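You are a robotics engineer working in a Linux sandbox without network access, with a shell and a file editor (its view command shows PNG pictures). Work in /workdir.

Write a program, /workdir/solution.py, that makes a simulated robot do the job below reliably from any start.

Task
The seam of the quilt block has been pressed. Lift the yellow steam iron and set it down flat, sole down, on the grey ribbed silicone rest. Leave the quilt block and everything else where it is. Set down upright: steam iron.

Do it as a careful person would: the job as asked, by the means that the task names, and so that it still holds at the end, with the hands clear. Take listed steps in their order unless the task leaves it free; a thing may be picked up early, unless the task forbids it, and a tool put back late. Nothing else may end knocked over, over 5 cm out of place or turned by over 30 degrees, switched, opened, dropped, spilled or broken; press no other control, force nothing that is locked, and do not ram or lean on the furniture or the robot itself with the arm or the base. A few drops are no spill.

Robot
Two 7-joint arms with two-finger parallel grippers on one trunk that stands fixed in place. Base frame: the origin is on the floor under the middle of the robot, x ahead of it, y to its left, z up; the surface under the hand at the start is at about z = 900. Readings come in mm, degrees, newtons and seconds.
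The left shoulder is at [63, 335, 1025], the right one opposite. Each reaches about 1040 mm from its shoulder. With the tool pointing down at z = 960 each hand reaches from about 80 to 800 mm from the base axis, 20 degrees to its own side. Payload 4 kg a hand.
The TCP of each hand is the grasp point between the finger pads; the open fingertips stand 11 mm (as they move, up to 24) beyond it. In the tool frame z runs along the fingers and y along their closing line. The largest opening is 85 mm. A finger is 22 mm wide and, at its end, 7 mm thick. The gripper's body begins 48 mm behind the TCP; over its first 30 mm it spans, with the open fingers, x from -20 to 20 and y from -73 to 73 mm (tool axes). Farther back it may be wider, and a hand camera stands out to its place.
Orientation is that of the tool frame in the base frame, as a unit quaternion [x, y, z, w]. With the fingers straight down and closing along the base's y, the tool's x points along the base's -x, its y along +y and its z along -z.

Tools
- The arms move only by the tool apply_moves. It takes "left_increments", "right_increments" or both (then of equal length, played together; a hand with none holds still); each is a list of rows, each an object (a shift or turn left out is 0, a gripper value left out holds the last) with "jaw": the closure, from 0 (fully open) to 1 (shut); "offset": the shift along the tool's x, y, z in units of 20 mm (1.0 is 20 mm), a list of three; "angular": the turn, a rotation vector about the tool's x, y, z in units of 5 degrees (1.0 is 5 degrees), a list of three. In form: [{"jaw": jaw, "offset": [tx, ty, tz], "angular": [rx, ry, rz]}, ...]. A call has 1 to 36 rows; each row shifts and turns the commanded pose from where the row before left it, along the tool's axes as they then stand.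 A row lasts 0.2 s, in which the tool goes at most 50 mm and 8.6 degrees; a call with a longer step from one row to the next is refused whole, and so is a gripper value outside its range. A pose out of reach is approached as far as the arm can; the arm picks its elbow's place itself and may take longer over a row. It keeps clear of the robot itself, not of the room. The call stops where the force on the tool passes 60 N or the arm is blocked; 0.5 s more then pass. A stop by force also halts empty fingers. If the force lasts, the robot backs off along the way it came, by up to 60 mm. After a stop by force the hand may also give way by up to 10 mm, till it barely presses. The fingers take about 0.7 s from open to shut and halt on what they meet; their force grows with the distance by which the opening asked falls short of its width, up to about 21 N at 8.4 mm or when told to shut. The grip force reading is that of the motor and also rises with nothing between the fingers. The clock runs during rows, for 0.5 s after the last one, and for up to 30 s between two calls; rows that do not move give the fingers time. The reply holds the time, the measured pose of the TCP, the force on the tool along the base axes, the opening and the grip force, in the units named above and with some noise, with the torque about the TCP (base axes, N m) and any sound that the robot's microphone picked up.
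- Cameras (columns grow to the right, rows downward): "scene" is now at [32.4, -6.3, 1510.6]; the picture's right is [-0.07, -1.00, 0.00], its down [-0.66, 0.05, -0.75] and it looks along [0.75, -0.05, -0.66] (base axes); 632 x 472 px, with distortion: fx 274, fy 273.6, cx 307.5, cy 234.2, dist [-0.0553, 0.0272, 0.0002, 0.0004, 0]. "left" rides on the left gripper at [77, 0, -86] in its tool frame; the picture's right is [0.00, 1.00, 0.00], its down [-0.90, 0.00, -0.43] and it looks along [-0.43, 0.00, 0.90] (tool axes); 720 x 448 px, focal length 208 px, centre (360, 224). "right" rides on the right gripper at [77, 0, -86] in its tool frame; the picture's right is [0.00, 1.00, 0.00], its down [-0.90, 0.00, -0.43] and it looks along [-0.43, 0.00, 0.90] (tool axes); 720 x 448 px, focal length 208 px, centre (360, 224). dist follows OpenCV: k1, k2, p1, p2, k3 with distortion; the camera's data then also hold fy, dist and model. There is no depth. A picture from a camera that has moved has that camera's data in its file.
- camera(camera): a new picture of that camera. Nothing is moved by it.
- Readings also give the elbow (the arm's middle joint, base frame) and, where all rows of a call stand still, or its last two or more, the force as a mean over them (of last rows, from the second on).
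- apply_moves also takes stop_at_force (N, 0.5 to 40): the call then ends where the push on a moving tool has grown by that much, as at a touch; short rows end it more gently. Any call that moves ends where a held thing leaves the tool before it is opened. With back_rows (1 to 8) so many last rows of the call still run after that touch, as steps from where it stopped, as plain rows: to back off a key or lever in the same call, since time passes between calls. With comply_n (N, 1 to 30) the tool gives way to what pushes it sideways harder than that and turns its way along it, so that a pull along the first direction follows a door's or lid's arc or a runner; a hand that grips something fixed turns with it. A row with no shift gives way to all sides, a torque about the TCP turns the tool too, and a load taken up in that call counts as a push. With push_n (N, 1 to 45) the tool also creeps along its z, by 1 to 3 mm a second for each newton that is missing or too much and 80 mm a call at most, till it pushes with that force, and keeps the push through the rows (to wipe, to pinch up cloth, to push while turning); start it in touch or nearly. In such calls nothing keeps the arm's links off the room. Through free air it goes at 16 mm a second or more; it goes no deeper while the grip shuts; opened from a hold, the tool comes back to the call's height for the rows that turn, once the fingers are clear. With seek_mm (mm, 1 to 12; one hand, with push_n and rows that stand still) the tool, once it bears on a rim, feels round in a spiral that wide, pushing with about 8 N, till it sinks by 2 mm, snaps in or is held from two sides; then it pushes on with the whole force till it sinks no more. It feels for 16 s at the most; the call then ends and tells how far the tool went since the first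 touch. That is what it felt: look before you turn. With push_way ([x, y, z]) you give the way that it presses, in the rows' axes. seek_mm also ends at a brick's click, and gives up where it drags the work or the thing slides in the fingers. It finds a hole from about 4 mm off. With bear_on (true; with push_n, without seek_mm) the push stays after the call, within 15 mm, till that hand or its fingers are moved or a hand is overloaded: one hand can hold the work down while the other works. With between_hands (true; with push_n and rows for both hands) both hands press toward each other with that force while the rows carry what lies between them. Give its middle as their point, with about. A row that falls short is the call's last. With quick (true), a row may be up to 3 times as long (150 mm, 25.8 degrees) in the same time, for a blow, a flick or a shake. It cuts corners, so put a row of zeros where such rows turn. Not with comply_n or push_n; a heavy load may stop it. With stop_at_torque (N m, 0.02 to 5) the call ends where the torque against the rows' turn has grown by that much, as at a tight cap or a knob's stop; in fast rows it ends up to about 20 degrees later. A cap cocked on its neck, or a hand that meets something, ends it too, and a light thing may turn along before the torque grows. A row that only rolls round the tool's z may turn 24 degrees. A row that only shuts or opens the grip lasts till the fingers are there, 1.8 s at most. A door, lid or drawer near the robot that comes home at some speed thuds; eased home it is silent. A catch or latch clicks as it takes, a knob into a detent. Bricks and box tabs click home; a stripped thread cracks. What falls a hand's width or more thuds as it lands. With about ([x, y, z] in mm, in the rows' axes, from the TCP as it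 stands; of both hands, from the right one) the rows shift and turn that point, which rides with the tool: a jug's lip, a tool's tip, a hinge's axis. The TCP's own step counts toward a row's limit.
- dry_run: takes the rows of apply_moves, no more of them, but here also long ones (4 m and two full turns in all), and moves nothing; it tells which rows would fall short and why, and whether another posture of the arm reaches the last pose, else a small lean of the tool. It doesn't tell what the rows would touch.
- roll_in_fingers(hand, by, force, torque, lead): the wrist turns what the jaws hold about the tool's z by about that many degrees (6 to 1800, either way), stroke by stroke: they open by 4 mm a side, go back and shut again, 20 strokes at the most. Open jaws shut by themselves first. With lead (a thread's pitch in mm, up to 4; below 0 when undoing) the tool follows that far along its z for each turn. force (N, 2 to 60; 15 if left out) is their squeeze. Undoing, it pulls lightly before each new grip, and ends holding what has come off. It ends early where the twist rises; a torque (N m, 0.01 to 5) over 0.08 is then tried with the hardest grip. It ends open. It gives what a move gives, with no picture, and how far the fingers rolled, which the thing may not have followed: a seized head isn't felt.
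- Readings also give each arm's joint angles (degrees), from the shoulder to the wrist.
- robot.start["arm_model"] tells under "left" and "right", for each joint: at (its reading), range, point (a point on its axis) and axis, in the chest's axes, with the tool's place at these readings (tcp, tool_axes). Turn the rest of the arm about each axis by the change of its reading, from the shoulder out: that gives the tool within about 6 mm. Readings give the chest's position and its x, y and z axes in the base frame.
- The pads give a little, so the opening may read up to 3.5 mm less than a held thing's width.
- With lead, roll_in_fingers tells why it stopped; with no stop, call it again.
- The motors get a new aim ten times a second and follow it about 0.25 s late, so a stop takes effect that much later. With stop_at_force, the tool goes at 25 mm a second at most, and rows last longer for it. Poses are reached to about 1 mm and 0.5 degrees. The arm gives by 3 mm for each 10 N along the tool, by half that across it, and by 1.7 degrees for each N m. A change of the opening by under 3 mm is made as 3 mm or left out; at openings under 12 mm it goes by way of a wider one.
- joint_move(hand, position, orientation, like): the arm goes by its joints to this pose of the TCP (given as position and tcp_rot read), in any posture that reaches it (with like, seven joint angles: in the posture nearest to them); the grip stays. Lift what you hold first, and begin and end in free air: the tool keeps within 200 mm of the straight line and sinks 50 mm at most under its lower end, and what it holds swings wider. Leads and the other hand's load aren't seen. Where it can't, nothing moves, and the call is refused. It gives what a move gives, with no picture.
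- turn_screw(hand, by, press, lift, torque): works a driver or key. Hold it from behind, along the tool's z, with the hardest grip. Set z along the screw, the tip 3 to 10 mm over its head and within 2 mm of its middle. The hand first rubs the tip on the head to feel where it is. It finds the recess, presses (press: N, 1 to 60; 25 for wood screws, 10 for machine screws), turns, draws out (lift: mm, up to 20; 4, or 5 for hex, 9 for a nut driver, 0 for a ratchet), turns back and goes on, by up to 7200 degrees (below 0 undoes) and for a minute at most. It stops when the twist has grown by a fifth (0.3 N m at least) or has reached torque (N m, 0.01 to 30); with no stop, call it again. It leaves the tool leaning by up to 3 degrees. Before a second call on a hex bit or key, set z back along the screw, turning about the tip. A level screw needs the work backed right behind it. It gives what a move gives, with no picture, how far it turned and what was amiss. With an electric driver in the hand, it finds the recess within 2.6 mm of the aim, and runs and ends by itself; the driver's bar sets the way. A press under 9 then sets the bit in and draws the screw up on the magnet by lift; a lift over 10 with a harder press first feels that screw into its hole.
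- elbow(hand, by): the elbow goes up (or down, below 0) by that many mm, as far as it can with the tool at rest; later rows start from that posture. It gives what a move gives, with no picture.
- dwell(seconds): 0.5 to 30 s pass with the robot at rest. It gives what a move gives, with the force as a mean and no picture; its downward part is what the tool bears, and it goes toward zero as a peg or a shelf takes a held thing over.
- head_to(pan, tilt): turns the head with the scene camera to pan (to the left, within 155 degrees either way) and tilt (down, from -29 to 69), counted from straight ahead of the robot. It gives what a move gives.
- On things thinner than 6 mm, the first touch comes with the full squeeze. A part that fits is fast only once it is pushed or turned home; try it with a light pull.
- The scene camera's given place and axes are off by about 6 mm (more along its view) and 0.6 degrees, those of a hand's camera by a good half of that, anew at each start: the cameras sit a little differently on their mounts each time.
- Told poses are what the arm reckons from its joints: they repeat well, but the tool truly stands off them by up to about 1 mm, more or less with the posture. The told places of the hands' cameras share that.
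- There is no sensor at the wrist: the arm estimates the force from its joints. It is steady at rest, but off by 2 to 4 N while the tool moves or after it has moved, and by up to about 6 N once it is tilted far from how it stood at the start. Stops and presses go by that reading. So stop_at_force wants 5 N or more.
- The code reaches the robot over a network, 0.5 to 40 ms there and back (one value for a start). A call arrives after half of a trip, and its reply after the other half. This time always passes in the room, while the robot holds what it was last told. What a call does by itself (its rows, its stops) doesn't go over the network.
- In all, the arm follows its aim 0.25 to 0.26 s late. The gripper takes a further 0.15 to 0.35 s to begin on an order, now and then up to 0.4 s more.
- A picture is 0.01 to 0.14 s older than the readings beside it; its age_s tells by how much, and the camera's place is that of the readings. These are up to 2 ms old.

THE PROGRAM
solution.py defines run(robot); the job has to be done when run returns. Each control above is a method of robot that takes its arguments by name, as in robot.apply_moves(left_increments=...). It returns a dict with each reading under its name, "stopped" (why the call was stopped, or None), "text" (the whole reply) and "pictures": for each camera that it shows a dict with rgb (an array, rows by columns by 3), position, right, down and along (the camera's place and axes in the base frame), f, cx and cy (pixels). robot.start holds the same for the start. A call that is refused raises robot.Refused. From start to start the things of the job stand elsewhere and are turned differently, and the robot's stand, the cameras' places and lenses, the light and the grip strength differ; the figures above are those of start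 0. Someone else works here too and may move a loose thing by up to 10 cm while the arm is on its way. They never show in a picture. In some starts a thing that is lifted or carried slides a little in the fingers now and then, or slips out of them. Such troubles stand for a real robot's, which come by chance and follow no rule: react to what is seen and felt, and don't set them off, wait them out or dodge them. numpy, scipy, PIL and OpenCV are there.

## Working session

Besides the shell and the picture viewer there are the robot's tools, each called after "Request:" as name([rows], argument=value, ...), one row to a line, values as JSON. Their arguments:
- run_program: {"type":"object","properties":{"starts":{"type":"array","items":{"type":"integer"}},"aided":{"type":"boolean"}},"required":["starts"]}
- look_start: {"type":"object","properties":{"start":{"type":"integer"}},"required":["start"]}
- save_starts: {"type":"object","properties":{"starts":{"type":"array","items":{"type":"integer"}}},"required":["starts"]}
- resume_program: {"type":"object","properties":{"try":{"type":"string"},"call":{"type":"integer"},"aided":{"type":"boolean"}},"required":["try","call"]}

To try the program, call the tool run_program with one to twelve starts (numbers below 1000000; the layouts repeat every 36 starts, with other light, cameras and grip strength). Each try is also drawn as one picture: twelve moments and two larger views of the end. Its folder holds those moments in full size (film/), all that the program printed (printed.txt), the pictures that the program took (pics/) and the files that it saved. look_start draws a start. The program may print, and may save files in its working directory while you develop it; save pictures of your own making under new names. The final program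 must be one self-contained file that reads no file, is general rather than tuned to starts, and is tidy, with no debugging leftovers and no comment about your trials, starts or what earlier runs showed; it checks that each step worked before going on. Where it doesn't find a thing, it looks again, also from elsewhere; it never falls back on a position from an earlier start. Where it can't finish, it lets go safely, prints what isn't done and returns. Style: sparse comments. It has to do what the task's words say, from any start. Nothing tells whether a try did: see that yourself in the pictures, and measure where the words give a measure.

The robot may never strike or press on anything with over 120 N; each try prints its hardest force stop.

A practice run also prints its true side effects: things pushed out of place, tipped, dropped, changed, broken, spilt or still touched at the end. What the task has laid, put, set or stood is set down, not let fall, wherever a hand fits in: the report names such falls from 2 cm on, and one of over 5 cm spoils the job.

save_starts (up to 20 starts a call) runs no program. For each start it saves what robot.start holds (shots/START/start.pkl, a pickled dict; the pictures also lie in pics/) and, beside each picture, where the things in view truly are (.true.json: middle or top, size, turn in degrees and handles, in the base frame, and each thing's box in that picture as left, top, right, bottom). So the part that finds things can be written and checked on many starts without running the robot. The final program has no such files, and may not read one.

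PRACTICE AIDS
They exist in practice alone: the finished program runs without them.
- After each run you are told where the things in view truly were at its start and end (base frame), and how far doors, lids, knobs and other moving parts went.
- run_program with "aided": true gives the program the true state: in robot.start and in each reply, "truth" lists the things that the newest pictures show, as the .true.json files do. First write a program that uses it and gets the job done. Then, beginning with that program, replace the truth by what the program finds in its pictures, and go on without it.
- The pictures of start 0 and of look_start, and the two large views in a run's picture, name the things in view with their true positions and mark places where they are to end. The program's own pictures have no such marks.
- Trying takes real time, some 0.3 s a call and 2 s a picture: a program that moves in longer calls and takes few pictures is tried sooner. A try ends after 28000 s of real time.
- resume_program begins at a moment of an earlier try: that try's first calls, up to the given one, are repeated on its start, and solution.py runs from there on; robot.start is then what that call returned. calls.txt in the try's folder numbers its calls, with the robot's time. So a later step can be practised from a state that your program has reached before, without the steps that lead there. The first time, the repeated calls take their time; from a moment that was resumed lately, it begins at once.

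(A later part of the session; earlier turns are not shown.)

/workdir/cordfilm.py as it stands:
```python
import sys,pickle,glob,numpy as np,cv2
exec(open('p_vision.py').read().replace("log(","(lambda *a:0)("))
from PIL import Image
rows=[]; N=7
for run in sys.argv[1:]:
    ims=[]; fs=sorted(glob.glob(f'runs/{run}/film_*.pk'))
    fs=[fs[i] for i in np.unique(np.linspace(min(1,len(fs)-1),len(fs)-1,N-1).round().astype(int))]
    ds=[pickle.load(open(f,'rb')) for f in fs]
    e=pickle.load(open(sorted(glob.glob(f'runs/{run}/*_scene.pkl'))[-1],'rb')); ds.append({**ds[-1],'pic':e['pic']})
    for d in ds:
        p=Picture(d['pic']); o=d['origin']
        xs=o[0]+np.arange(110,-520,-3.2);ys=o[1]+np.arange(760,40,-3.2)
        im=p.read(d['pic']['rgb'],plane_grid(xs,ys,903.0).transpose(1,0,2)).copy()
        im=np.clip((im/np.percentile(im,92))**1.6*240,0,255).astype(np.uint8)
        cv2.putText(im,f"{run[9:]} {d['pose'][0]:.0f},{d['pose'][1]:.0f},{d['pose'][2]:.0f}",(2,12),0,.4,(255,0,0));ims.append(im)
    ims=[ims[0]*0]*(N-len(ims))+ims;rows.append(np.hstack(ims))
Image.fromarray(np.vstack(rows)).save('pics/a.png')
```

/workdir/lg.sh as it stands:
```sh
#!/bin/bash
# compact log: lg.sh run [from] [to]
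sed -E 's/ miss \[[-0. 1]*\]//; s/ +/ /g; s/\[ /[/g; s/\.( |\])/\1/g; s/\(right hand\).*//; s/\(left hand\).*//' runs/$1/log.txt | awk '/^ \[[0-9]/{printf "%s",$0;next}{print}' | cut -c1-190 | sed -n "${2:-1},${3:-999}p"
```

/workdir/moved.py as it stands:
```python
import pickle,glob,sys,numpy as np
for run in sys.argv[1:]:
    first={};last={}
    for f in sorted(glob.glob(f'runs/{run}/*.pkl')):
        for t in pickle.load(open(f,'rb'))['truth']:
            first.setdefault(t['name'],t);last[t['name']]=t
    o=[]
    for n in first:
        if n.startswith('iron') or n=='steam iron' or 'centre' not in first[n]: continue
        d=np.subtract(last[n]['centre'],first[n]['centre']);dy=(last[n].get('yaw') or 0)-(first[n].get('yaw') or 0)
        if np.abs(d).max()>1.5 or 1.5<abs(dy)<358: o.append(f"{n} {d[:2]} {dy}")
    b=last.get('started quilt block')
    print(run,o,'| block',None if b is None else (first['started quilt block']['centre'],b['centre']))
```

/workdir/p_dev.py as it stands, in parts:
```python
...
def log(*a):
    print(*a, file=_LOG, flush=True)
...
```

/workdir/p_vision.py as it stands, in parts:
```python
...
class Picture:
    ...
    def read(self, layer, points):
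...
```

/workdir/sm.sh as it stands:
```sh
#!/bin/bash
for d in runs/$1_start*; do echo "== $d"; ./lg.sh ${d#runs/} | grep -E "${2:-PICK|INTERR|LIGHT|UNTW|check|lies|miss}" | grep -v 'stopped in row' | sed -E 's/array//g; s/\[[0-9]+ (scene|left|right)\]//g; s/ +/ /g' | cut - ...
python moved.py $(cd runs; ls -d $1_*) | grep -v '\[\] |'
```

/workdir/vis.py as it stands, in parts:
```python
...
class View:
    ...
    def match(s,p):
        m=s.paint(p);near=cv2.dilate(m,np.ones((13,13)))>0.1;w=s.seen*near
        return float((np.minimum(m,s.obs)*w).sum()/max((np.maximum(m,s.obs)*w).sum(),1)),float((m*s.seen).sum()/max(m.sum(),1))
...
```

Request:
run_program(starts=[135,142,130,140,128,139,143,114], aided=true)

```text
start 135: the program ran to its end; ended at 127 s after 87 calls; force stops 0; side effects: none; picture: runs/033_start135/film.png
truly, at the start (base frame, mm): steam iron middle [841.0, -140.0, 997.0], turned 52.0 degrees; silicone iron rest middle [450.0, 157.0, 903.0], turned 171.0 degrees; iron cord middle [619.0, 165.0, 921.0]; leaf print cotton middle [766.0, 369.0, 912.0], its own corners [[711.0, 326.0, 903.0], [737.0, 255.0, 905.0], [881.0, 353.0, 908.0], [768.0, 513.0, 900.0]], 52% lying open; iron heat dial middle [764.0, -237.0, 1073.0], turned to 0.0 degrees (shut 0.0, open 210.0)
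truly, at the end (base frame, mm): steam iron middle [454.0, 172.0, 977.0], turned -99.0 degrees; silicone iron rest middle [449.0, 157.0, 903.0], turned 171.0 degrees; iron heat dial middle [473.0, 294.0, 1053.0], turned to 0.0 degrees (shut 0.0, open 210.0); iron filler lid middle [440.0, 82.0, 1012.0], turned to -0.0 degrees (shut 0.0, open 88.0); iron cord middle [595.0, 389.0, 923.0]; iron steam button middle [460.0, 144.0, 1042.0], slid to -0.0 (shut 0.0, open 4.0); iron plug middle [750.0, 508.0, 955.0], turned 0.0 degrees; iron spray button middle [440.0, 147.0, 1042.0], slid to -0.0 (shut 0.0, open 4.0); leaf print cotton middle [766.0, 369.0, 912.0], its own corners [[711.0, 326.0, 903.0], [737.0, 255.0, 905.0], [881.0, 353.0, 908.0], [768.0, 513.0, 900.0]], 52% lying open; checked fabric strip middle [683.0, -382.0, 903.0], its own corners [[638.0, -351.0, 903.0], [638.0, -389.0, 903.0], [729.0, -410.0, 903.0], [728.0, -373.0, 903.0]], 100% lying open; flowered fabric strip middle [684.0, -387.0, 904.0], its own corners [[639.0, -357.0, 904.0], [640.0, -394.0, 904.0], [730.0, -415.0, 903.0], [729.0, -378.0, 903.0]], 100% lying open; dotted fabric strip middle [686.0, -390.0, 906.0], its own corners [[637.0, -367.0, 906.0], [642.0, -402.0, 903.0], [735.0, -413.0, 904.0], [729.0, -376.0, 903.0]], 100% lying open; sewn centre patches middle [833.0, -81.0, 926.0], its own corners [[799.0, -55.0, 926.0], [810.0, -117.0, 926.0], [867.0, -108.0, 926.0], [857.0, -45.0, 926.0]], 100% lying open; started quilt block middle [852.0, -91.0, 926.0], its own corners [[750.0, -17.0, 926.0], [779.0, -193.0, 926.0], [954.0, -164.0, 930.0], [925.0, 11.0, 926.0]], 100% lying open; sewn leaf patch middle [876.0, -75.0, 926.0], its own corners [[858.0, -45.0, 926.0], [868.0, -108.0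, 926.0], [894.0, -104.0, 926.0], [883.0, -41.0, 926.0]], 100% lying open
truly, parts that move: iron heat dial turns from 0 (shut) to 210 (open) degrees: 0 at the start, 0 to 0 on the way, 0 at the end; thread tension dial turns from -90 (shut) to 90 (open) degrees: -0 at the start, -0 to -0 on the way, -0 at the end; iron steam button slides from 0 (shut) to 4 (open) mm: -0 at the start, -0 to -0 on the way, -0 at the end; iron spray button slides from 0 (shut) to 4 (open) mm: -0 at the start, -0 to -0 on the way, -0 at the end; iron filler lid turns from 0 (shut) to 88 (open) degrees: -0 at the start, -0 to -0 on the way, -0 at the end; bobbin cover slides from 0 (shut) to 45 (open) mm: 0 at the start, 0 to 0 on the way, 0 at the end
The iron stands flat on its rest.

start 142: the program ran to its end; ended at 134 s after 94 calls; force stops 0; side effects: none; picture: runs/033_start142/film.png
truly, at the start (base frame, mm): steam iron middle [891.0, -40.0, 997.0], turned 52.0 degrees; silicone iron rest middle [484.0, 195.0, 903.0], turned -11.0 degrees; iron cord middle [669.0, 265.0, 921.0]; checked fabric strip middle [733.0, -282.0, 903.0], its own corners [[688.0, -251.0, 903.0], [688.0, -289.0, 903.0], [779.0, -310.0, 903.0], [778.0, -273.0, 903.0]], 100% lying open; flowered fabric strip middle [734.0, -287.0, 904.0], its own corners [[689.0, -257.0, 904.0], [690.0, -294.0, 904.0], [780.0, -315.0, 903.0], [779.0, -278.0, 903.0]], 100% lying open; dotted fabric strip middle [736.0, -290.0, 906.0], its own corners [[687.0, -267.0, 906.0], [692.0, -302.0, 903.0], [785.0, -313.0, 904.0], [779.0, -276.0, 903.0]], 100% lying open
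truly, at the end (base frame, mm): steam iron middle [486.0, 209.0, 977.0], turned -100.0 degrees; silicone iron rest middle [484.0, 195.0, 903.0], turned -11.0 degrees; iron heat dial middle [507.0, 331.0, 1053.0], turned to 0.0 degrees (shut 0.0, open 210.0); iron filler lid middle [470.0, 119.0, 1012.0], turned to -0.0 degrees (shut 0.0, open 88.0); iron cord middle [579.0, 519.0, 920.0]; iron steam button middle [492.0, 180.0, 1042.0], slid to -0.0 (shut 0.0, open 4.0); iron spray button middle [471.0, 184.0, 1042.0], slid to -0.0 (shut 0.0, open 4.0); iron plug middle [800.0, 608.0, 955.0], turned 0.0 degrees; leaf print cotton middle [816.0, 469.0, 912.0], its own corners [[761.0, 426.0, 903.0], [787.0, 355.0, 905.0], [931.0, 453.0, 908.0], [818.0, 613.0, 900.0]], 52% lying open; checked fabric strip middle [733.0, -282.0, 903.0], its own corners [[688.0, -251.0, 903.0], [688.0, -289.0, 903.0], [779.0, -310.0, 903.0], [778.0, -273.0, 903.0]], 100% lying open; flowered fabric strip middle [734.0, -287.0, 904.0], its own corners [[689.0, -257.0, 904.0], [690.0, -294.0, 904.0], [780.0, -315.0, 903.0], [779.0, -278.0, 903.0]], 100% lying open; dotted fabric strip middle [736.0, -290.0, 906.0], its own corners [[687.0, -267.0, 906.0], [692.0, -302.0, 903.0], [785.0, -313.0, 904.0], [779.0, -276.0, 903.0]], 100% lying open; pale dotted fabric strip middle [733.0, -367.0, 903.0], its own corners [[679.0, -333.0, 903.0], [678.0, -370.0, 903.0], [787.0, -399.0, 903.0], [788.0, -361.0, 903.0]], 100% lying open; pale flowered fabric strip middle [735.0, -371.0, 904.0], its own corners [[677.0, -344.0, 904.0], [681.0, -381.0, 903.0], [792.0, -396.0, 903.0], [789.0, -358.0, 903.0]], 100% lying open; plain fabric strip middle [736.0, -375.0, 905.0], its own corners [[678.0, -351.0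, 907.0], [682.0, -386.0, 903.0], [794.0, -398.0, 903.0], [790.0, -361.0, 904.0]], 100% lying open; sewn centre patches middle [883.0, 19.0, 926.0], its own corners [[849.0, 45.0, 926.0], [860.0, -18.0, 926.0], [917.0, -8.0, 926.0], [907.0, 55.0, 926.0]], 100% lying open
truly, parts that move: thread tension dial turns from -90 (shut) to 90 (open) degrees: -0 at the start, -0 to -0 on the way, -0 at the end; iron heat dial turns from 0 (shut) to 210 (open) degrees: 0 at the start, 0 to 0 on the way, 0 at the end; iron steam button slides from 0 (shut) to 4 (open) mm: -0 at the start, -0 to -0 on the way, -0 at the end; iron spray button slides from 0 (shut) to 4 (open) mm: -0 at the start, -0 to -0 on the way, -0 at the end; iron filler lid turns from 0 (shut) to 88 (open) degrees: -0 at the start, -0 to -0 on the way, -0 at the end; bobbin cover slides from 0 (shut) to 45 (open) mm: 0 at the start, 0 to 0 on the way, 0 at the end
The iron stands flat on its rest.

start 130: the program ran to its end; ended at 105 s after 72 calls; force stops 0; side effects: none; picture: runs/033_start130/film.png
truly, at the start (base frame, mm): steam iron middle [841.0, -90.0, 997.0], turned 52.0 degrees; silicone iron rest middle [469.0, 108.0, 903.0], turned 1.0 degrees; iron heat dial middle [764.0, -187.0, 1073.0], turned to 0.0 degrees (shut 0.0, open 210.0); checked fabric strip middle [683.0, -332.0, 903.0], its own corners [[638.0, -301.0, 903.0], [638.0, -339.0, 903.0], [729.0, -360.0, 903.0], [728.0, -323.0, 903.0]], 100% lying open; flowered fabric strip middle [685.0, -337.0, 904.0], its own corners [[639.0, -307.0, 904.0], [640.0, -344.0, 904.0], [730.0, -365.0, 903.0], [729.0, -328.0, 903.0]], 100% lying open; dotted fabric strip middle [686.0, -340.0, 906.0],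 its own corners [[637.0, -316.0, 906.0], [643.0, -352.0, 903.0], [735.0, -363.0, 904.0], [729.0, -326.0, 903.0]], 100% lying open; iron cord middle [619.0, 215.0, 921.0]; pale dotted fabric strip middle [683.0, -417.0, 903.0], its own corners [[630.0, -383.0, 903.0], [628.0, -420.0, 903.0], [737.0, -448.0, 903.0], [738.0, -411.0, 903.0]], 100% lying open; pale flowered fabric strip middle [685.0, -421.0, 904.0], its own corners [[628.0, -394.0, 904.0], [631.0, -431.0, 903.0], [742.0, -445.0, 903.0], [739.0, -408.0, 903.0]], 100% lying open; plain fabric strip middle [686.0, -425.0, 905.0], its own corners [[628.0, -401.0, 907.0], [632.0, -436.0, 903.0], [744.0, -448.0, 903.0], [740.0, -411.0, 904.0]], 100% lying open
truly, at the end (base frame, mm): steam iron middle [464.0, 122.0, 977.0], turned -89.0 degrees; silicone iron rest middle [464.0, 110.0, 903.0], turned 3.0 degrees; iron filler lid middle [466.0, 31.0, 1012.0], turned to -0.0 degrees (shut 0.0, open 88.0); iron steam button middle [475.0, 95.0, 1042.0], slid to -0.0 (shut 0.0, open 4.0); iron spray button middle [454.0, 95.0, 1042.0], slid to -0.0 (shut 0.0, open 4.0); checked fabric strip middle [683.0, -332.0, 903.0], its own corners [[638.0, -301.0, 903.0], [638.0, -339.0, 903.0], [729.0, -360.0, 903.0], [728.0, -323.0, 903.0]], 100% lying open; flowered fabric strip middle [685.0, -337.0, 904.0], its own corners [[639.0, -307.0, 904.0], [640.0, -344.0, 904.0], [730.0, -365.0, 903.0], [729.0, -328.0, 903.0]], 100% lying open; dotted fabric strip middle [686.0, -340.0, 906.0], its own corners [[637.0, -316.0, 906.0], [643.0, -352.0, 903.0], [735.0, -363.0, 904.0], [729.0, -326.0, 903.0]], 100% lying open; iron heat dial middle [462.0, 246.0, 1053.0], turned to 0.0 degrees (shut 0.0, open 210.0); iron cord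 middle [579.0, 402.0, 919.0]; pale dotted fabric strip middle [683.0, -417.0, 903.0], its own corners [[630.0, -383.0, 903.0], [628.0, -420.0, 903.0], [737.0, -448.0, 903.0], [738.0, -411.0, 903.0]], 100% lying open; pale flowered fabric strip middle [685.0, -421.0, 904.0], its own corners [[628.0, -394.0, 904.0], [631.0, -431.0, 903.0], [742.0, -445.0, 903.0], [739.0, -408.0, 903.0]], 100% lying open; plain fabric strip middle [686.0, -425.0, 905.0], its own corners [[628.0, -401.0, 907.0], [632.0, -436.0, 903.0], [744.0, -448.0, 903.0], [740.0, -411.0, 904.0]], 100% lying open; sewn centre patches middle [833.0, -31.0, 926.0], its own corners [[799.0, -5.0, 926.0], [810.0, -67.0, 926.0], [867.0, -58.0, 926.0], [857.0, 5.0, 926.0]], 100% lying open; iron plug middle [750.0, 558.0, 955.0], turned 0.0 degrees; started quilt block middle [852.0, -41.0, 926.0], its own corners [[750.0, 33.0, 926.0], [779.0, -143.0, 926.0], [954.0, -114.0, 930.0], [925.0, 62.0, 926.0]], 100% lying open
truly, parts that move: iron heat dial turns from 0 (shut) to 210 (open) degrees: 0 at the start, 0 to 0 on the way, 0 at the end; thread tension dial turns from -90 (shut) to 90 (open) degrees: -0 at the start, -0 to -0 on the way, -0 at the end; iron steam button slides from 0 (shut) to 4 (open) mm: -0 at the start, -0 to -0 on the way, -0 at the end; iron spray button slides from 0 (shut) to 4 (open) mm: -0 at the start, -0 to -0 on the way, -0 at the end; iron filler lid turns from 0 (shut) to 88 (open) degrees: -0 at the start, -0 to -0 on the way, -0 at the end; bobbin cover slides from 0 (shut) to 45 (open) mm: 0 at the start, 0 to 0 on the way, 0 at the end
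The iron stands flat on its rest.

start 140: the program ran to its end; ended at 94 s after 68 calls; force stops 0; side effects: none; picture: runs/033_start140/film.png
truly, at the start (base frame, mm): steam iron middle [791.0, -140.0, 997.0], turned 52.0 degrees; silicone iron rest middle [394.0, 86.0, 903.0], turned 8.0 degrees; iron cord middle [569.0, 165.0, 921.0]; iron heat dial middle [714.0, -237.0, 1073.0], turned to 0.0 degrees (shut 0.0, open 210.0)
truly, at the end (base frame, mm): steam iron middle [388.0, 98.0, 977.0], turned -80.0 degrees; silicone iron rest middle [394.0, 86.0, 903.0], turned 9.0 degrees; iron filler lid middle [404.0, 8.0, 1012.0], turned to -0.0 degrees (shut 0.0, open 88.0); iron steam button middle [403.0, 73.0, 1042.0], slid to -0.0 (shut 0.0, open 4.0); iron spray button middle [383.0, 70.0, 1042.0], slid to -0.0 (shut 0.0, open 4.0); iron heat dial middle [368.0, 220.0, 1053.0], turned to 0.0 degrees (shut 0.0, open 210.0); checked fabric strip middle [633.0, -382.0, 903.0], its own corners [[588.0, -351.0, 903.0], [588.0, -389.0, 903.0], [679.0, -410.0, 903.0], [678.0, -373.0, 903.0]], 100% lying open; flowered fabric strip middle [634.0, -387.0, 904.0], its own corners [[589.0, -357.0, 904.0], [590.0, -394.0, 904.0], [680.0, -415.0, 903.0], [679.0, -378.0, 903.0]], 100% lying open; dotted fabric strip middle [636.0, -390.0, 906.0], its own corners [[587.0, -367.0, 906.0], [592.0, -402.0, 903.0], [685.0, -413.0, 904.0], [679.0, -376.0, 903.0]], 100% lying open; iron cord middle [467.0, 434.0, 918.0]; sewn centre patches middle [783.0, -81.0, 926.0], its own corners [[749.0, -55.0, 926.0], [760.0, -118.0, 926.0], [817.0, -108.0, 926.0], [807.0, -45.0, 926.0]], 100% lying open; started quilt block middle [802.0, -91.0,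 926.0], its own corners [[700.0, -18.0, 926.0], [729.0, -193.0, 926.0], [904.0, -164.0, 930.0], [875.0, 11.0, 926.0]], 100% lying open; sewn leaf patch middle [826.0, -75.0, 926.0], its own corners [[808.0, -45.0, 926.0], [818.0, -108.0, 926.0], [844.0, -104.0, 926.0], [833.0, -41.0, 926.0]], 100% lying open; pressing board middle [834.0, -10.0, 914.0], turned -91.0 degrees; iron plug middle [700.0, 508.0, 955.0], turned 0.0 degrees
truly, parts that move: iron heat dial turns from 0 (shut) to 210 (open) degrees: 0 at the start, 0 to 0 on the way, 0 at the end; needle bar slides from 0 (shut) to 24 (open) mm: 0.1 at the start, 0.1 to 0.1 on the way, 0.1 at the end; thread tension dial turns from -90 (shut) to 90 (open) degrees: -0 at the start, -0 to -0 on the way, -0 at the end; iron steam button slides from 0 (shut) to 4 (open) mm: -0 at the start, -0 to -0 on the way, -0 at the end; iron spray button slides from 0 (shut) to 4 (open) mm: -0 at the start, -0 to -0 on the way, -0 at the end; iron filler lid turns from 0 (shut) to 88 (open) degrees: -0 at the start, -0 to -0 on the way, -0 at the end; bobbin cover slides from 0 (shut) to 45 (open) mm: 0 at the start, 0 to 0 on the way, 0 at the end
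The iron stands flat on its rest.

start 128: the program ran to its end; ended at 106 s after 74 calls; force stops 0; side effects: none; picture: runs/033_start128/film.png
truly, at the start (base frame, mm): steam iron middle [841.0, -140.0, 997.0], turned 52.0 degrees; silicone iron rest middle [430.0, 92.0, 903.0], turned 20.0 degrees; iron heat dial middle [764.0, -237.0, 1073.0], turned to 0.0 degrees (shut 0.0, open 210.0); iron cord middle [619.0, 165.0, 921.0]; checked fabric strip middle [683.0, -382.0, 903.0], its own corners [[638.0, -351.0, 903.0], [638.0, -389.0, 903.0], [729.0, -410.0, 903.0], [728.0, -373.0, 903.0]], 100% lying open; flowered fabric strip middle [685.0, -387.0, 904.0], its own corners [[639.0, -357.0, 904.0], [640.0, -394.0, 904.0], [730.0, -415.0, 903.0], [729.0, -378.0, 903.0]], 100% lying open; dotted fabric strip middle [686.0, -390.0, 906.0], its own corners [[637.0, -366.0, 906.0], [643.0, -402.0, 903.0], [735.0, -413.0, 904.0], [729.0, -376.0, 903.0]], 100% lying open; iron steam button middle [850.0, -112.0, 1063.0], slid to -0.0 (shut 0.0, open 4.0); pale dotted fabric strip middle [683.0, -467.0, 903.0], its own corners [[630.0, -433.0, 903.0], [628.0, -470.0, 903.0], [737.0, -498.0, 903.0], [738.0, -461.0, 903.0]], 100% lying open; pale flowered fabric strip middle [685.0, -471.0, 904.0], its own corners [[628.0, -444.0, 904.0], [631.0, -481.0, 903.0], [742.0, -495.0, 903.0], [739.0, -458.0, 903.0]], 100% lying open; plain fabric strip middle [686.0, -475.0, 905.0], its own corners [[628.0, -451.0, 907.0], [632.0, -486.0, 903.0], [744.0, -498.0, 903.0], [740.0, -461.0, 904.0]], 100% lying open
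truly, at the end (base frame, mm): steam iron middle [424.0, 106.0, 977.0], turned -69.0 degrees; silicone iron rest middle [430.0, 92.0, 903.0], turned 20.0 degrees; iron filler lid middle [457.0, 20.0, 1012.0], turned to -0.0 degrees (shut 0.0, open 88.0); iron steam button middle [444.0, 84.0, 1042.0], slid to -0.0 (shut 0.0, open 4.0); iron spray button middle [424.0, 76.0, 1042.0], slid to -0.0 (shut 0.0, open 4.0); sewn centre patches middle [833.0, -81.0, 926.0], its own corners [[799.0, -55.0, 926.0], [810.0, -117.0, 926.0], [867.0, -108.0, 926.0], [857.0, -45.0, 926.0]], 100% lying open; iron heat dial middle [380.0, 221.0, 1053.0], turned to 0.0 degrees (shut 0.0, open 210.0); started quilt block middle [852.0, -91.0, 926.0], its own corners [[750.0, -17.0, 926.0], [779.0, -193.0, 926.0], [954.0, -164.0, 930.0], [925.0, 12.0, 926.0]], 100% lying open; sewn leaf patch middle [876.0, -74.0, 926.0], its own corners [[858.0, -45.0, 926.0], [868.0, -108.0, 926.0], [894.0, -104.0, 926.0], [883.0, -41.0, 926.0]], 100% lying open; checked fabric strip middle [683.0, -382.0, 903.0], its own corners [[638.0, -351.0, 903.0], [638.0, -389.0, 903.0], [729.0, -410.0, 903.0], [728.0, -373.0, 903.0]], 100% lying open; flowered fabric strip middle [685.0, -387.0, 904.0], its own corners [[639.0, -357.0, 904.0], [640.0, -394.0, 904.0], [730.0, -415.0, 903.0], [729.0, -378.0, 903.0]], 100% lying open; dotted fabric strip middle [686.0, -390.0, 906.0], its own corners [[637.0, -366.0, 906.0], [643.0, -402.0, 903.0], [735.0, -413.0, 904.0], [729.0, -376.0, 903.0]], 100% lying open; iron cord middle [505.0, 453.0, 917.0]; pressing board middle [884.0, -10.0, 914.0], turned -91.0 degrees
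truly, parts that move: iron heat dial turns from 0 (shut) to 210 (open) degrees: 0 at the start, 0 to 0 on the way, 0 at the end; iron steam button slides from 0 (shut) to 4 (open) mm: -0 at the start, -0 to -0 on the way, -0 at the end; thread tension dial turns from -90 (shut) to 90 (open) degrees: -0 at the start, -0 to -0 on the way, -0 at the end; iron filler lid turns from 0 (shut) to 88 (open) degrees: -0 at the start, -0 to -0 on the way, -0 at the end; bobbin cover slides from 0 (shut) to 45 (open) mm: 0 at the start, 0 to 0 on the way, 0 at the end; iron spray button slides from 0 (shut) to 4 (open) mm: -0 at the start, -0 to -0 on the way, -0 at the end
The iron stands flat on its rest.

start 139: the program ran to its end; ended at 109 s after 76 calls; force stops 0; side effects: none; picture: runs/033_start139/film.png
truly, at the start (base frame, mm): steam iron middle [791.0, -140.0, 997.0], turned 52.0 degrees; silicone iron rest middle [355.0, 145.0, 903.0], turned -143.0 degrees; iron cord middle [569.0, 165.0, 921.0]; iron heat dial middle [714.0, -237.0, 1073.0], turned to 0.0 degrees (shut 0.0, open 210.0); checked fabric strip middle [633.0, -382.0, 903.0], its own corners [[588.0, -351.0, 903.0], [588.0, -389.0, 903.0], [679.0, -410.0, 903.0], [678.0, -373.0, 903.0]], 100% lying open; flowered fabric strip middle [635.0, -387.0, 904.0], its own corners [[589.0, -357.0, 904.0], [590.0, -394.0, 904.0], [680.0, -415.0, 903.0], [679.0, -378.0, 903.0]], 100% lying open; dotted fabric strip middle [636.0, -390.0, 906.0], its own corners [[587.0, -366.0, 906.0], [593.0, -402.0, 903.0], [685.0, -413.0, 904.0], [679.0, -376.0, 903.0]], 100% lying open; iron steam button middle [800.0, -112.0, 1063.0], slid to -0.0 (shut 0.0, open 4.0); iron spray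 button middle [816.0, -125.0, 1063.0], slid to -0.0 (shut 0.0, open 4.0); pale dotted fabric strip middle [633.0, -467.0, 903.0], its own corners [[580.0, -433.0, 903.0], [578.0, -470.0, 903.0], [687.0, -498.0, 903.0], [688.0, -461.0, 903.0]], 100% lying open; pale flowered fabric strip middle [635.0, -471.0, 904.0], its own corners [[578.0, -444.0, 904.0], [581.0, -481.0, 903.0], [692.0, -495.0, 903.0], [689.0, -458.0, 903.0]], 100% lying open; plain fabric strip middle [636.0, -475.0, 905.0], its own corners [[578.0, -451.0, 907.0], [582.0, -486.0, 903.0], [694.0, -498.0, 903.0], [690.0, -461.0, 904.0]], 100% lying open; leaf print cotton middle [716.0, 369.0, 912.0], its own corners [[661.0, 326.0, 903.0], [687.0, 255.0, 905.0], [831.0, 353.0, 908.0], [718.0, 513.0, 900.0]], 52% lying open; sewn centre patches middle [783.0, -81.0, 926.0], its own corners [[749.0, -55.0, 926.0], [760.0, -117.0, 926.0], [817.0, -108.0, 926.0], [807.0, -45.0, 926.0]], 100% lying open; started quilt block middle [802.0, -91.0, 926.0], its own corners [[700.0, -17.0, 926.0], [729.0, -193.0, 926.0], [904.0, -164.0, 930.0], [875.0, 12.0, 926.0]], 100% lying open
truly, at the end (base frame, mm): steam iron middle [350.0, 155.0, 977.0], turned -52.0 degrees; silicone iron rest middle [355.0, 145.0, 903.0], turned -143.0 degrees; iron filler lid middle [405.0, 82.0, 1012.0], turned to -0.0 degrees (shut 0.0, open 88.0); iron steam button middle [374.0, 140.0, 1042.0], slid to -0.0 (shut 0.0, open 4.0); sewn centre patches middle [783.0, -81.0, 926.0], its own corners [[749.0, -55.0, 926.0], [760.0, -117.0, 926.0], [817.0, -108.0, 926.0], [807.0, -45.0, 926.0]], 100% lying open; iron spray button middle [358.0, 127.0, 1042.0], slid to -0.0 (shut 0.0, open 4.0); started quilt block middle [802.0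, -91.0, 926.0], its own corners [[700.0, -17.0, 926.0], [729.0, -193.0, 926.0], [904.0, -164.0, 930.0], [875.0, 12.0, 926.0]], 100% lying open; sewn leaf patch middle [826.0, -74.0, 926.0], its own corners [[808.0, -45.0, 926.0], [818.0, -108.0, 926.0], [844.0, -104.0, 926.0], [833.0, -41.0, 926.0]], 100% lying open; pressing board middle [834.0, -10.0, 914.0], turned -91.0 degrees; iron heat dial middle [274.0, 253.0, 1053.0], turned to 0.0 degrees (shut 0.0, open 210.0); iron cord middle [433.0, 491.0, 914.0]
truly, parts that move: iron heat dial turns from 0 (shut) to 210 (open) degrees: 0 at the start, 0 to 0 on the way, 0 at the end; iron steam button slides from 0 (shut) to 4 (open) mm: -0 at the start, -0 to -0 on the way, -0 at the end; iron spray button slides from 0 (shut) to 4 (open) mm: -0 at the start, -0 to -0 on the way, -0 at the end; thread tension dial turns from -90 (shut) to 90 (open) degrees: -0 at the start, -0 to -0 on the way, -0 at the end; presser foot lever turns from 0 (shut) to 50 (open) degrees: 49.4 at the start, 49.4 to 49.4 on the way, 49.4 at the end; bobbin cover slides from 0 (shut) to 45 (open) mm: 0 at the start, 0 to 0 on the way, 0 at the end; presser foot slides from 0 (shut) to 9 (open) mm: 8.9 at the start, 8.9 to 8.9 on the way, 8.9 at the end; iron filler lid turns from 0 (shut) to 88 (open) degrees: -0 at the start, -0 to -0 on the way, -0 at the end
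The iron stands flat on its rest.

start 143: the program ran to its end; ended at 163 s after 116 calls; force stops 0; side effects: none; picture: runs/033_start143/film.png
truly, at the start (base frame, mm): steam iron middle [891.0, -90.0, 997.0], turned 52.0 degrees; silicone iron rest middle [441.0, 184.0, 903.0], turned 15.0 degrees; iron cord middle [669.0, 215.0, 921.0]; iron heat dial middle [814.0, -187.0, 1073.0], turned to 0.0 degrees (shut 0.0, open 210.0); checked fabric strip middle [733.0, -332.0, 903.0], its own corners [[688.0, -301.0, 903.0], [688.0, -339.0, 903.0], [779.0, -360.0, 903.0], [778.0, -323.0, 903.0]], 100% lying open; flowered fabric strip middle [734.0, -337.0, 904.0], its own corners [[689.0, -307.0, 904.0], [690.0, -344.0, 904.0], [780.0, -365.0, 903.0], [779.0, -328.0, 903.0]], 100% lying open; dotted fabric strip middle [736.0, -340.0, 906.0], its own corners [[687.0, -317.0, 906.0], [692.0, -352.0, 903.0], [785.0, -363.0, 904.0], [779.0, -326.0, 903.0]], 100% lying open
truly, at the end (base frame, mm): steam iron middle [446.0, 198.0, 979.0], turned -76.0 degrees; silicone iron rest middle [441.0, 184.0, 903.0], turned 15.0 degrees; iron filler lid middle [467.0, 109.0, 1016.0], turned to -0.0 degrees (shut 0.0, open 88.0); iron steam button middle [460.0, 174.0, 1046.0], slid to -0.0 (shut 0.0, open 4.0); iron spray button middle [440.0, 169.0, 1045.0], slid to -0.0 (shut 0.0, open 4.0); iron heat dial middle [412.0, 318.0, 1055.0], turned to 0.0 degrees (shut 0.0, open 210.0); sewn centre patches middle [883.0, -31.0, 926.0], its own corners [[849.0, -5.0, 926.0], [860.0, -68.0, 926.0], [917.0, -58.0, 926.0], [907.0, 5.0, 926.0]], 100% lying open; started quilt block middle [902.0, -41.0, 926.0], its own corners [[800.0, 32.0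, 926.0], [829.0, -143.0, 926.0], [1004.0, -114.0, 930.0], [975.0, 61.0, 926.0]], 100% lying open; checked fabric strip middle [733.0, -332.0, 903.0], its own corners [[688.0, -301.0, 903.0], [688.0, -339.0, 903.0], [779.0, -360.0, 903.0], [778.0, -323.0, 903.0]], 100% lying open; flowered fabric strip middle [734.0, -337.0, 904.0], its own corners [[689.0, -307.0, 904.0], [690.0, -344.0, 904.0], [780.0, -365.0, 903.0], [779.0, -328.0, 903.0]], 100% lying open; dotted fabric strip middle [736.0, -340.0, 906.0], its own corners [[687.0, -317.0, 906.0], [692.0, -352.0, 903.0], [785.0, -363.0, 904.0], [779.0, -326.0, 903.0]], 100% lying open; sewn leaf patch middle [926.0, -25.0, 926.0], its own corners [[908.0, 5.0, 926.0], [918.0, -58.0, 926.0], [944.0, -54.0, 926.0], [933.0, 9.0, 926.0]], 100% lying open; pressing board middle [934.0, 40.0, 914.0], turned -91.0 degrees; iron cord middle [587.0, 353.0, 930.0]
truly, parts that move: iron heat dial turns from 0 (shut) to 210 (open) degrees: 0 at the start, 0 to 0 on the way, 0 at the end; thread tension dial turns from -90 (shut) to 90 (open) degrees: -0 at the start, -0 to -0 on the way, -0 at the end; iron steam button slides from 0 (shut) to 4 (open) mm: -0 at the start, -0 to -0 on the way, -0 at the end; iron filler lid turns from 0 (shut) to 88 (open) degrees: -0 at the start, -0 to -0 on the way, -0 at the end; bobbin cover slides from 0 (shut) to 45 (open) mm: 0 at the start, 0 to 0 on the way, 0 at the end; iron spray button slides from 0 (shut) to 4 (open) mm: -0 at the start, -0 to -0 on the way, -0 at the end; presser foot lever turns from 0 (shut) to 50 (open) degrees: 49.4 at the start, 49.4 to 49.4 on the way, 49.4 at the end
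The iron stands flat on its rest.

start 114: the program ran to its end; ended at 112 s after 76 calls; force stops 0; side effects: none; picture: runs/033_start114/film.png
truly, at the start (base frame, mm): steam iron middle [841.0, -140.0, 997.0], turned 52.0 degrees; silicone iron rest middle [418.0, 181.0, 903.0], turned 27.0 degrees; iron cord middle [619.0, 165.0, 921.0]; checked fabric strip middle [683.0, -382.0, 903.0], its own corners [[638.0, -351.0, 903.0], [638.0, -389.0, 903.0], [729.0, -410.0, 903.0], [728.0, -373.0, 903.0]], 100% lying open; flowered fabric strip middle [684.0, -387.0, 904.0], its own corners [[639.0, -357.0, 904.0], [640.0, -394.0, 904.0], [730.0, -415.0, 903.0], [729.0, -378.0, 903.0]], 100% lying open; dotted fabric strip middle [686.0, -390.0, 906.0], its own corners [[637.0, -367.0, 906.0], [642.0, -402.0, 903.0], [735.0, -413.0, 904.0], [729.0, -376.0, 903.0]], 100% lying open; iron steam button middle [850.0, -112.0, 1063.0], slid to -0.0 (shut 0.0, open 4.0); iron spray button middle [866.0, -125.0, 1063.0], slid to -0.0 (shut 0.0, open 4.0)
truly, at the end (base frame, mm): steam iron middle [408.0, 188.0, 977.0], turned -62.0 degrees; silicone iron rest middle [418.0, 181.0, 903.0], turned 27.0 degrees; iron filler lid middle [451.0, 107.0, 1012.0], turned to -0.0 degrees (shut 0.0, open 88.0); iron steam button middle [430.0, 169.0, 1042.0], slid to -0.0 (shut 0.0, open 4.0); iron spray button middle [412.0, 159.0, 1042.0], slid to -0.0 (shut 0.0, open 4.0); sewn centre patches middle [833.0, -81.0, 926.0], its own corners [[799.0, -55.0, 926.0], [810.0, -118.0, 926.0], [867.0, -108.0, 926.0], [857.0, -45.0, 926.0]], 100% lying open; started quilt block middle [852.0, -91.0, 926.0], its own corners [[750.0, -18.0, 926.0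], [779.0, -193.0, 926.0], [954.0, -164.0, 930.0], [925.0, 11.0, 926.0]], 100% lying open; iron heat dial middle [350.0, 298.0, 1053.0], turned to 0.0 degrees (shut 0.0, open 210.0); sewn leaf patch middle [876.0, -75.0, 926.0], its own corners [[858.0, -45.0, 926.0], [868.0, -108.0, 926.0], [894.0, -104.0, 926.0], [883.0, -41.0, 926.0]], 100% lying open; pressing board middle [884.0, -10.0, 914.0], turned -91.0 degrees; iron cord middle [498.0, 512.0, 912.0]
truly, parts that move: iron steam button slides from 0 (shut) to 4 (open) mm: -0 at the start, -0 to -0 on the way, -0 at the end; iron spray button slides from 0 (shut) to 4 (open) mm: -0 at the start, -0 to -0 on the way, -0 at the end; thread tension dial turns from -90 (shut) to 90 (open) degrees: -0 at the start, -0 to -0 on the way, -0 at the end; presser foot lever turns from 0 (shut) to 50 (open) degrees: 49.4 at the start, 49.4 to 49.4 on the way, 49.4 at the end; iron heat dial turns from 0 (shut) to 210 (open) degrees: 0 at the start, 0 to 0 on the way, 0 at the end; needle bar slides from 0 (shut) to 24 (open) mm: 0.1 at the start, 0.1 to 0.1 on the way, 0.1 at the end; iron filler lid turns from 0 (shut) to 88 (open) degrees: -0 at the start, -0 to -0 on the way, -0 at the end; bobbin cover slides from 0 (shut) to 45 (open) mm: 0 at the start, 0 to 0 on the way, 0 at the end
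The iron stands flat on its rest.
```

```bash
cd /workdir; python3 cordfilm.py 033_start135 033_start130 033_start140 033_start143; ./lg.sh 033_start143 | grep -v FILM | grep -E "PICK|SET|check|views|LIGHT|sight|level|aim|held" | cut -c1-230; ./sm.sh 033 'check|views' | cut -c1-130 | grep -v "^ *views"; ./lg.sh 033_start143 | grep -B3 -A1 SET | cut -c1-200
```

```text
 [3 right] sight True [881 -107 1050 52 1 0] ironerr [-0.8 -2.6 -2 -0.4 0.6 0 ] tilt 0
PICK right [881 -107 1046 51 30 24]
 [4 right] sight True [880 -107 1052 52 -0 0] ironerr [-1.3 -2.2 -0.3 -0 -0.4 0 ] tilt 0
 [5 scene] [6 right] held True (array([490., -240., 1072., -77., 9., -5]), array([4., 1., 12])) ironerr [0.1 -1.1 -2.3 0.8 -0.3 1 ] tilt 11
 level -27.0 -18.4
 [9 scene] [10 right] held True (array([488., -235., 1074., -79., -10., -5]), array([6., 2., 11])) ironerr [1.1 -1.3 0.5 -0.9 -0.6 0.6] tilt 11
 level -27.0 2.8
 aim [434 212 1044 -75 -30 4] short 0.0
 [11 scene] [12 right] held True (array([430., 218., 1042., -76., -0., -3]), array([6., 2., 16])) ironerr [1.1 0.3 0 0.1 0.5 1.5] tilt 4
SET [433 212 1058 -75 -30 4] 34.1
 [13 right] sight True [433 219 1037 -76 1 -2] ironerr [2.7 1 2.2 -0.1 0.1 1.5] tilt 3
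 [15 scene] [16 left] [17 right] views [' ironerr [4.1 0.3 -15.3 0.1 0 2.2] tilt 3', ' ironerr [-2.8 2.5 8.1 0.4 0.5 2 ] tilt 3', ' ironerr [0.4 2.3 1.7 0.1 0 1.3] tilt 3']
check -7.4 1.3 [-0.1 1.2 -1.8]
 [18 left] sight True [433 221 1036 -76 -0 -2] ironerr [0.7 0.8 1 0.3 -1.4 1.3] tilt 3
PICK left [433 221 1032 -76 23 -2]
 [19 left] sight True [432 223 1039 -76 1 -2] ironerr [-1.2 0.9 4.3 -0.1 -0 2.1] tilt 3
 [20 scene] [21 left] held True (array([515., -60., 1065., -86., -2., -0]), array([1., 0., -5])) ironerr [-0.9 -0.7 3.5 -0.4 -0.9 -1.7] tilt 2
 level 25.8 0.0
 aim [439 218 1027 -76 26 -2] short 0.0
 [24 scene] [25 left] held True (array([438., 219., 1045., -76., 1., -0]), array([1., -0., -3])) ironerr [-1.3 0.1 2.9 -0.1 0.5 0.7] tilt 1
 aim [439 218 1029 -75 25 -2] short 0.0
SET [439 217 1044 -76 25 -2] 33.5
 [28 left] sight True [439 216 1035 -76 -1 -2] ironerr [0.6 0.6 1.4 0.2 -1.5 1 ] tilt 2
 [30 scene] [31 left] [32 right] views [' ironerr [4.4 0.2 -14.9 0 -0.1 1.8] tilt 2', ' ironerr [-2.7 2.3 7.9 0.5 0.3 1.7] tilt 2', ' ironerr [1 2.5 2.8 -0 -0.3 1.1] tilt 2']
check -1.3 6.4 [-0.1 0.8 -1.2]
== runs/033_start114
check 2.8 -2.5 [0.4 0.2 0.7]
== runs/033_start128
check -1.7 -0.7 [0.8 0.3 0.4]
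== runs/033_start130
check -0.8 2.3 [-1.6 0.3 0.6]
== runs/033_start135
check -5.2 3.6 [-0 0.2 0.6]
== runs/033_start139
check 2.4 2.7 [0.1 0.2 0.7]
== runs/033_start140
check -2.4 -3.2 [1 0.6 0.2]
== runs/033_start142
check -4.5 -0.9 [0.7 0.2 0 ]
== runs/033_start143
check -7.4 1.3 [-0.1 1.2 -1.8]
check -1.3 6.4 [-0.1 0.8 -1.2]
033_start130 ['silicone iron rest [-5.  2.] 2.0'] | block ([852.0, -41.0, 926.0], [852.0, -41.0, 926.0])
 FILM [461 218 1062 -81 -30 4] [[800.0, 528.0, 955.0], [800.0, 528.0, 955.0], [480.0, 196.0, 910.0], [526.0, 153.0, 919.0]]
 move right 78.5 [433 212 1058 -75 -30 4] F [1.4, 0.0, -15.5] w 34.1 q [54 42 27] 
 [11 scene] [12 right] held True (array([430., 218., 1042., -76., -0., -3]), array([6., 2., 16])) ironerr [1.1 0.3 0 0.1 0.5 1.5] tilt 4
SET [433 212 1058 -75 -30 4] 34.1
 move right 81.1 [434 212 1051 -75 -30 4] miss [0 -0 60 -0 -0 -0] F [2.5, 3.4, -8.2] w 34.1 q [54 41 27] stopped in row 7 
--
 aim [439 218 1029 -75 25 -2] short 0.0
 move left 145.2 [439 217 1044 -76 25 -2] F [1.6, 0.2, -16.5] w 33.5 q [-21 8 -21] 
DELIVERED
SET [439 217 1044 -76 25 -2] 33.5
 move left 147.1 [439 218 1034 -76 25 -2] miss [0 1 43 0 -0 -0] F [-1.7, 0.4, -11.6] w 33.5 q [-21 8 -21] stopped in row 7 
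```

View /workdir/pics/a.png

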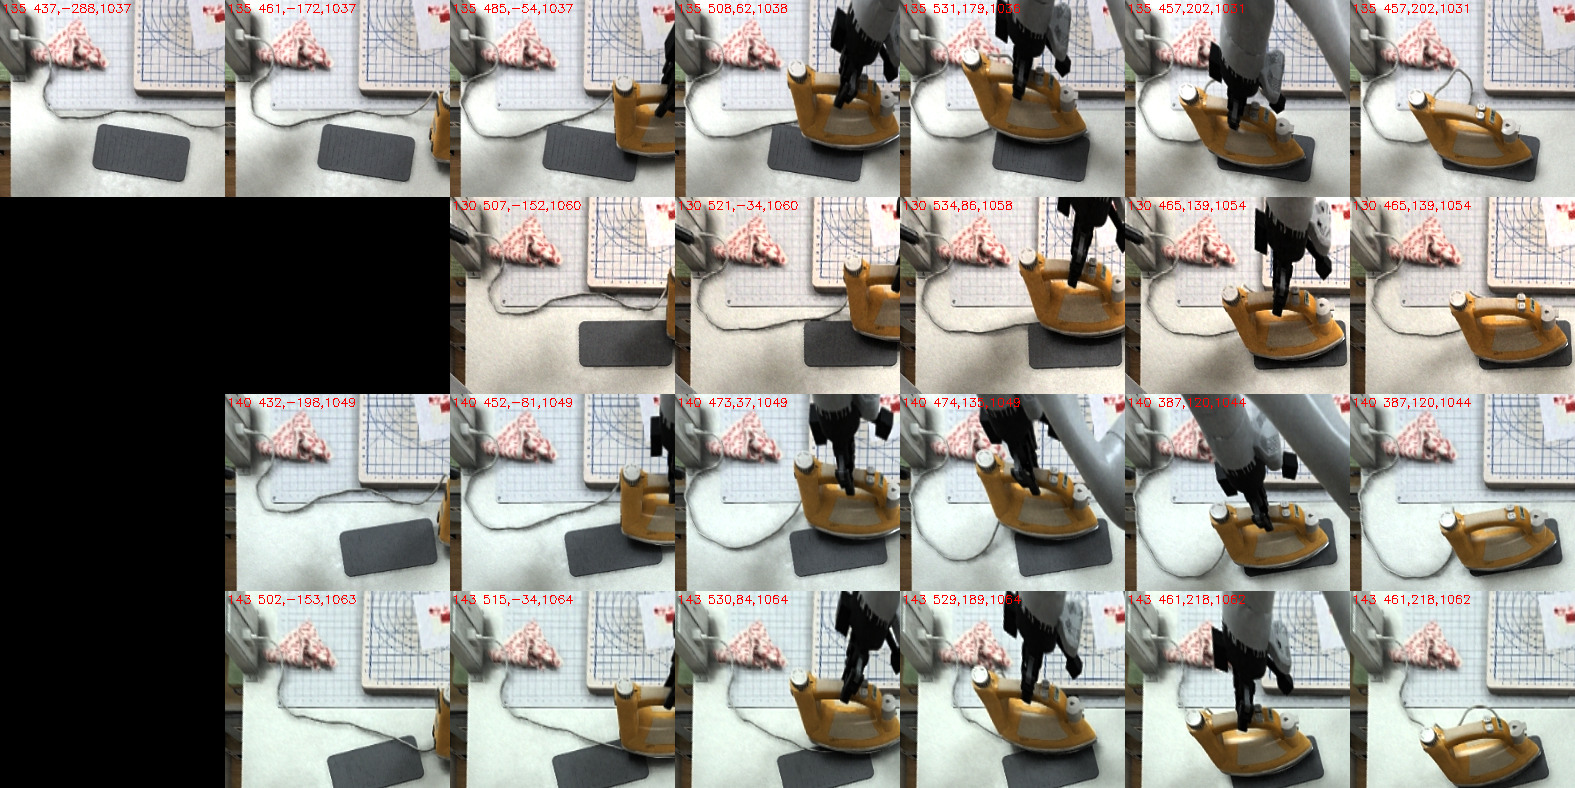

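```bash
cd /workdir; ls runs/033_start143/film runs/033_start143/*.pk* | tr '\n' ' ' | sed 's#runs/033_start143/##g'; python3 - <<'EOF'
import glob,re,numpy as np
out=[]
for d in sorted(glob.glob('runs/0[23]*_start*')):
    try: L=open(d+'/log.txt').read().split('\n')
    except: continue
    for i,l in enumerate(L):
        m=re.match(r'check (\S+) (\S+) \[(.*)\]',l)
        if m:
            v=[x for x in L[max(0,i-8):i] if 'views' in x]
            t=re.findall(r'tilt (\d+)',v[-1]) if v else []
            if t: out.append((int(t[0]),*map(float,m[3].split()[1:]),float(m[1]),float(m[2]),d[5:]))
a=np.array([o[:5] for o in out]); sq=(abs(a[:,3])<15)&(abs(a[:,4])<10)
f=a[sq&(a[:,0]==0)]
print('\nflat',len(f),'mean',f[:,1:3].mean(0),'sd',f[:,1:3].std(0),'min',f[:,1:3].min(0),'max',f[:,1:3].max(0))
print([o for o,s in zip(out,sq) if o[0]>0 and s])
EOF
python3 - <<'EOF'
from PIL import Image
import glob,pickle,numpy as np
d='/workdir/runs/033_start143/'
ims=[Image.open(f).convert('RGB') for f in sorted(glob.glob(d+'film/*.png'))[2:4]]
for f in ['05_scene.pkl','09_scene.pkl','20_scene.pkl']:
    ims.append(Image.fromarray(pickle.load(open(d+f,'rb'))['pic']['rgb']))
ims.append(Image.fromarray(pickle.load(open(d+'film_01.pk','rb'))['pic']['rgb']))
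ims=[i.resize((632,472)).crop((130,110,490,330)).resize((540,330),Image.LANCZOS) for i in ims]
ims=[np.array(i) for i in ims]
Image.fromarray(np.vstack([np.hstack(ims[:3]),np.hstack(ims[3:])])).save('/workdir/pics/a.png')
EOF
```

```text
01_scene.pkl 02_scene.pkl 03_right.pkl 04_right.pkl 05_scene.pkl 06_right.pkl 07_scene.pkl 08_left.pkl 09_scene.pkl 10_right.pkl 11_scene.pkl 12_right.pkl 13_right.pkl 14_scene.pkl 15_scene.pkl 16_left.pkl 17_right.pkl 18_left.pkl 19_left.pkl 20_scene.pkl 21_left.pkl 22_scene.pkl 23_right.pkl 24_scene.pkl 25_left.pkl 26_scene.pkl 27_right.pkl 28_left.pkl 29_scene.pkl 30_scene.pkl 31_left.pkl 32_right.pkl 33_scene.pkl film_01.pk film_02.pk film_03.pk film_04.pk film_05.pk film_06.pk  film: 00_0s.png 01_20s.png 02_41s.png 03_55s.png 04_65s.png 05_78s.png 06_92s.png 07_107s.png 08_126s.png 09_143s.png 10_153s.png 11_163s.png 
flat 70 mean [0.21857143 0.34571429] sd [0.19949426 0.30644772] min [-0.3 -0.3] max [0.6 1.2]
[(4, -1.1, -3.3, 8.5, 0.3, '020_start44'), (3, -0.9, -2.7, 0.8, -3.9, '020_start44'), (4, -0.3, -3.9, 1.0, -7.2, '020_start44'), (4, -0.3, -3.6, -1.2, -6.1, '020_start44'), (4, -0.2, -3.6, 0.3, -7.3, '020_start44'), (3, 1.2, -1.8, -7.4, 1.3, '033_start143'), (2, 0.8, -1.2, -1.3, 6.4, '033_start143')]
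```

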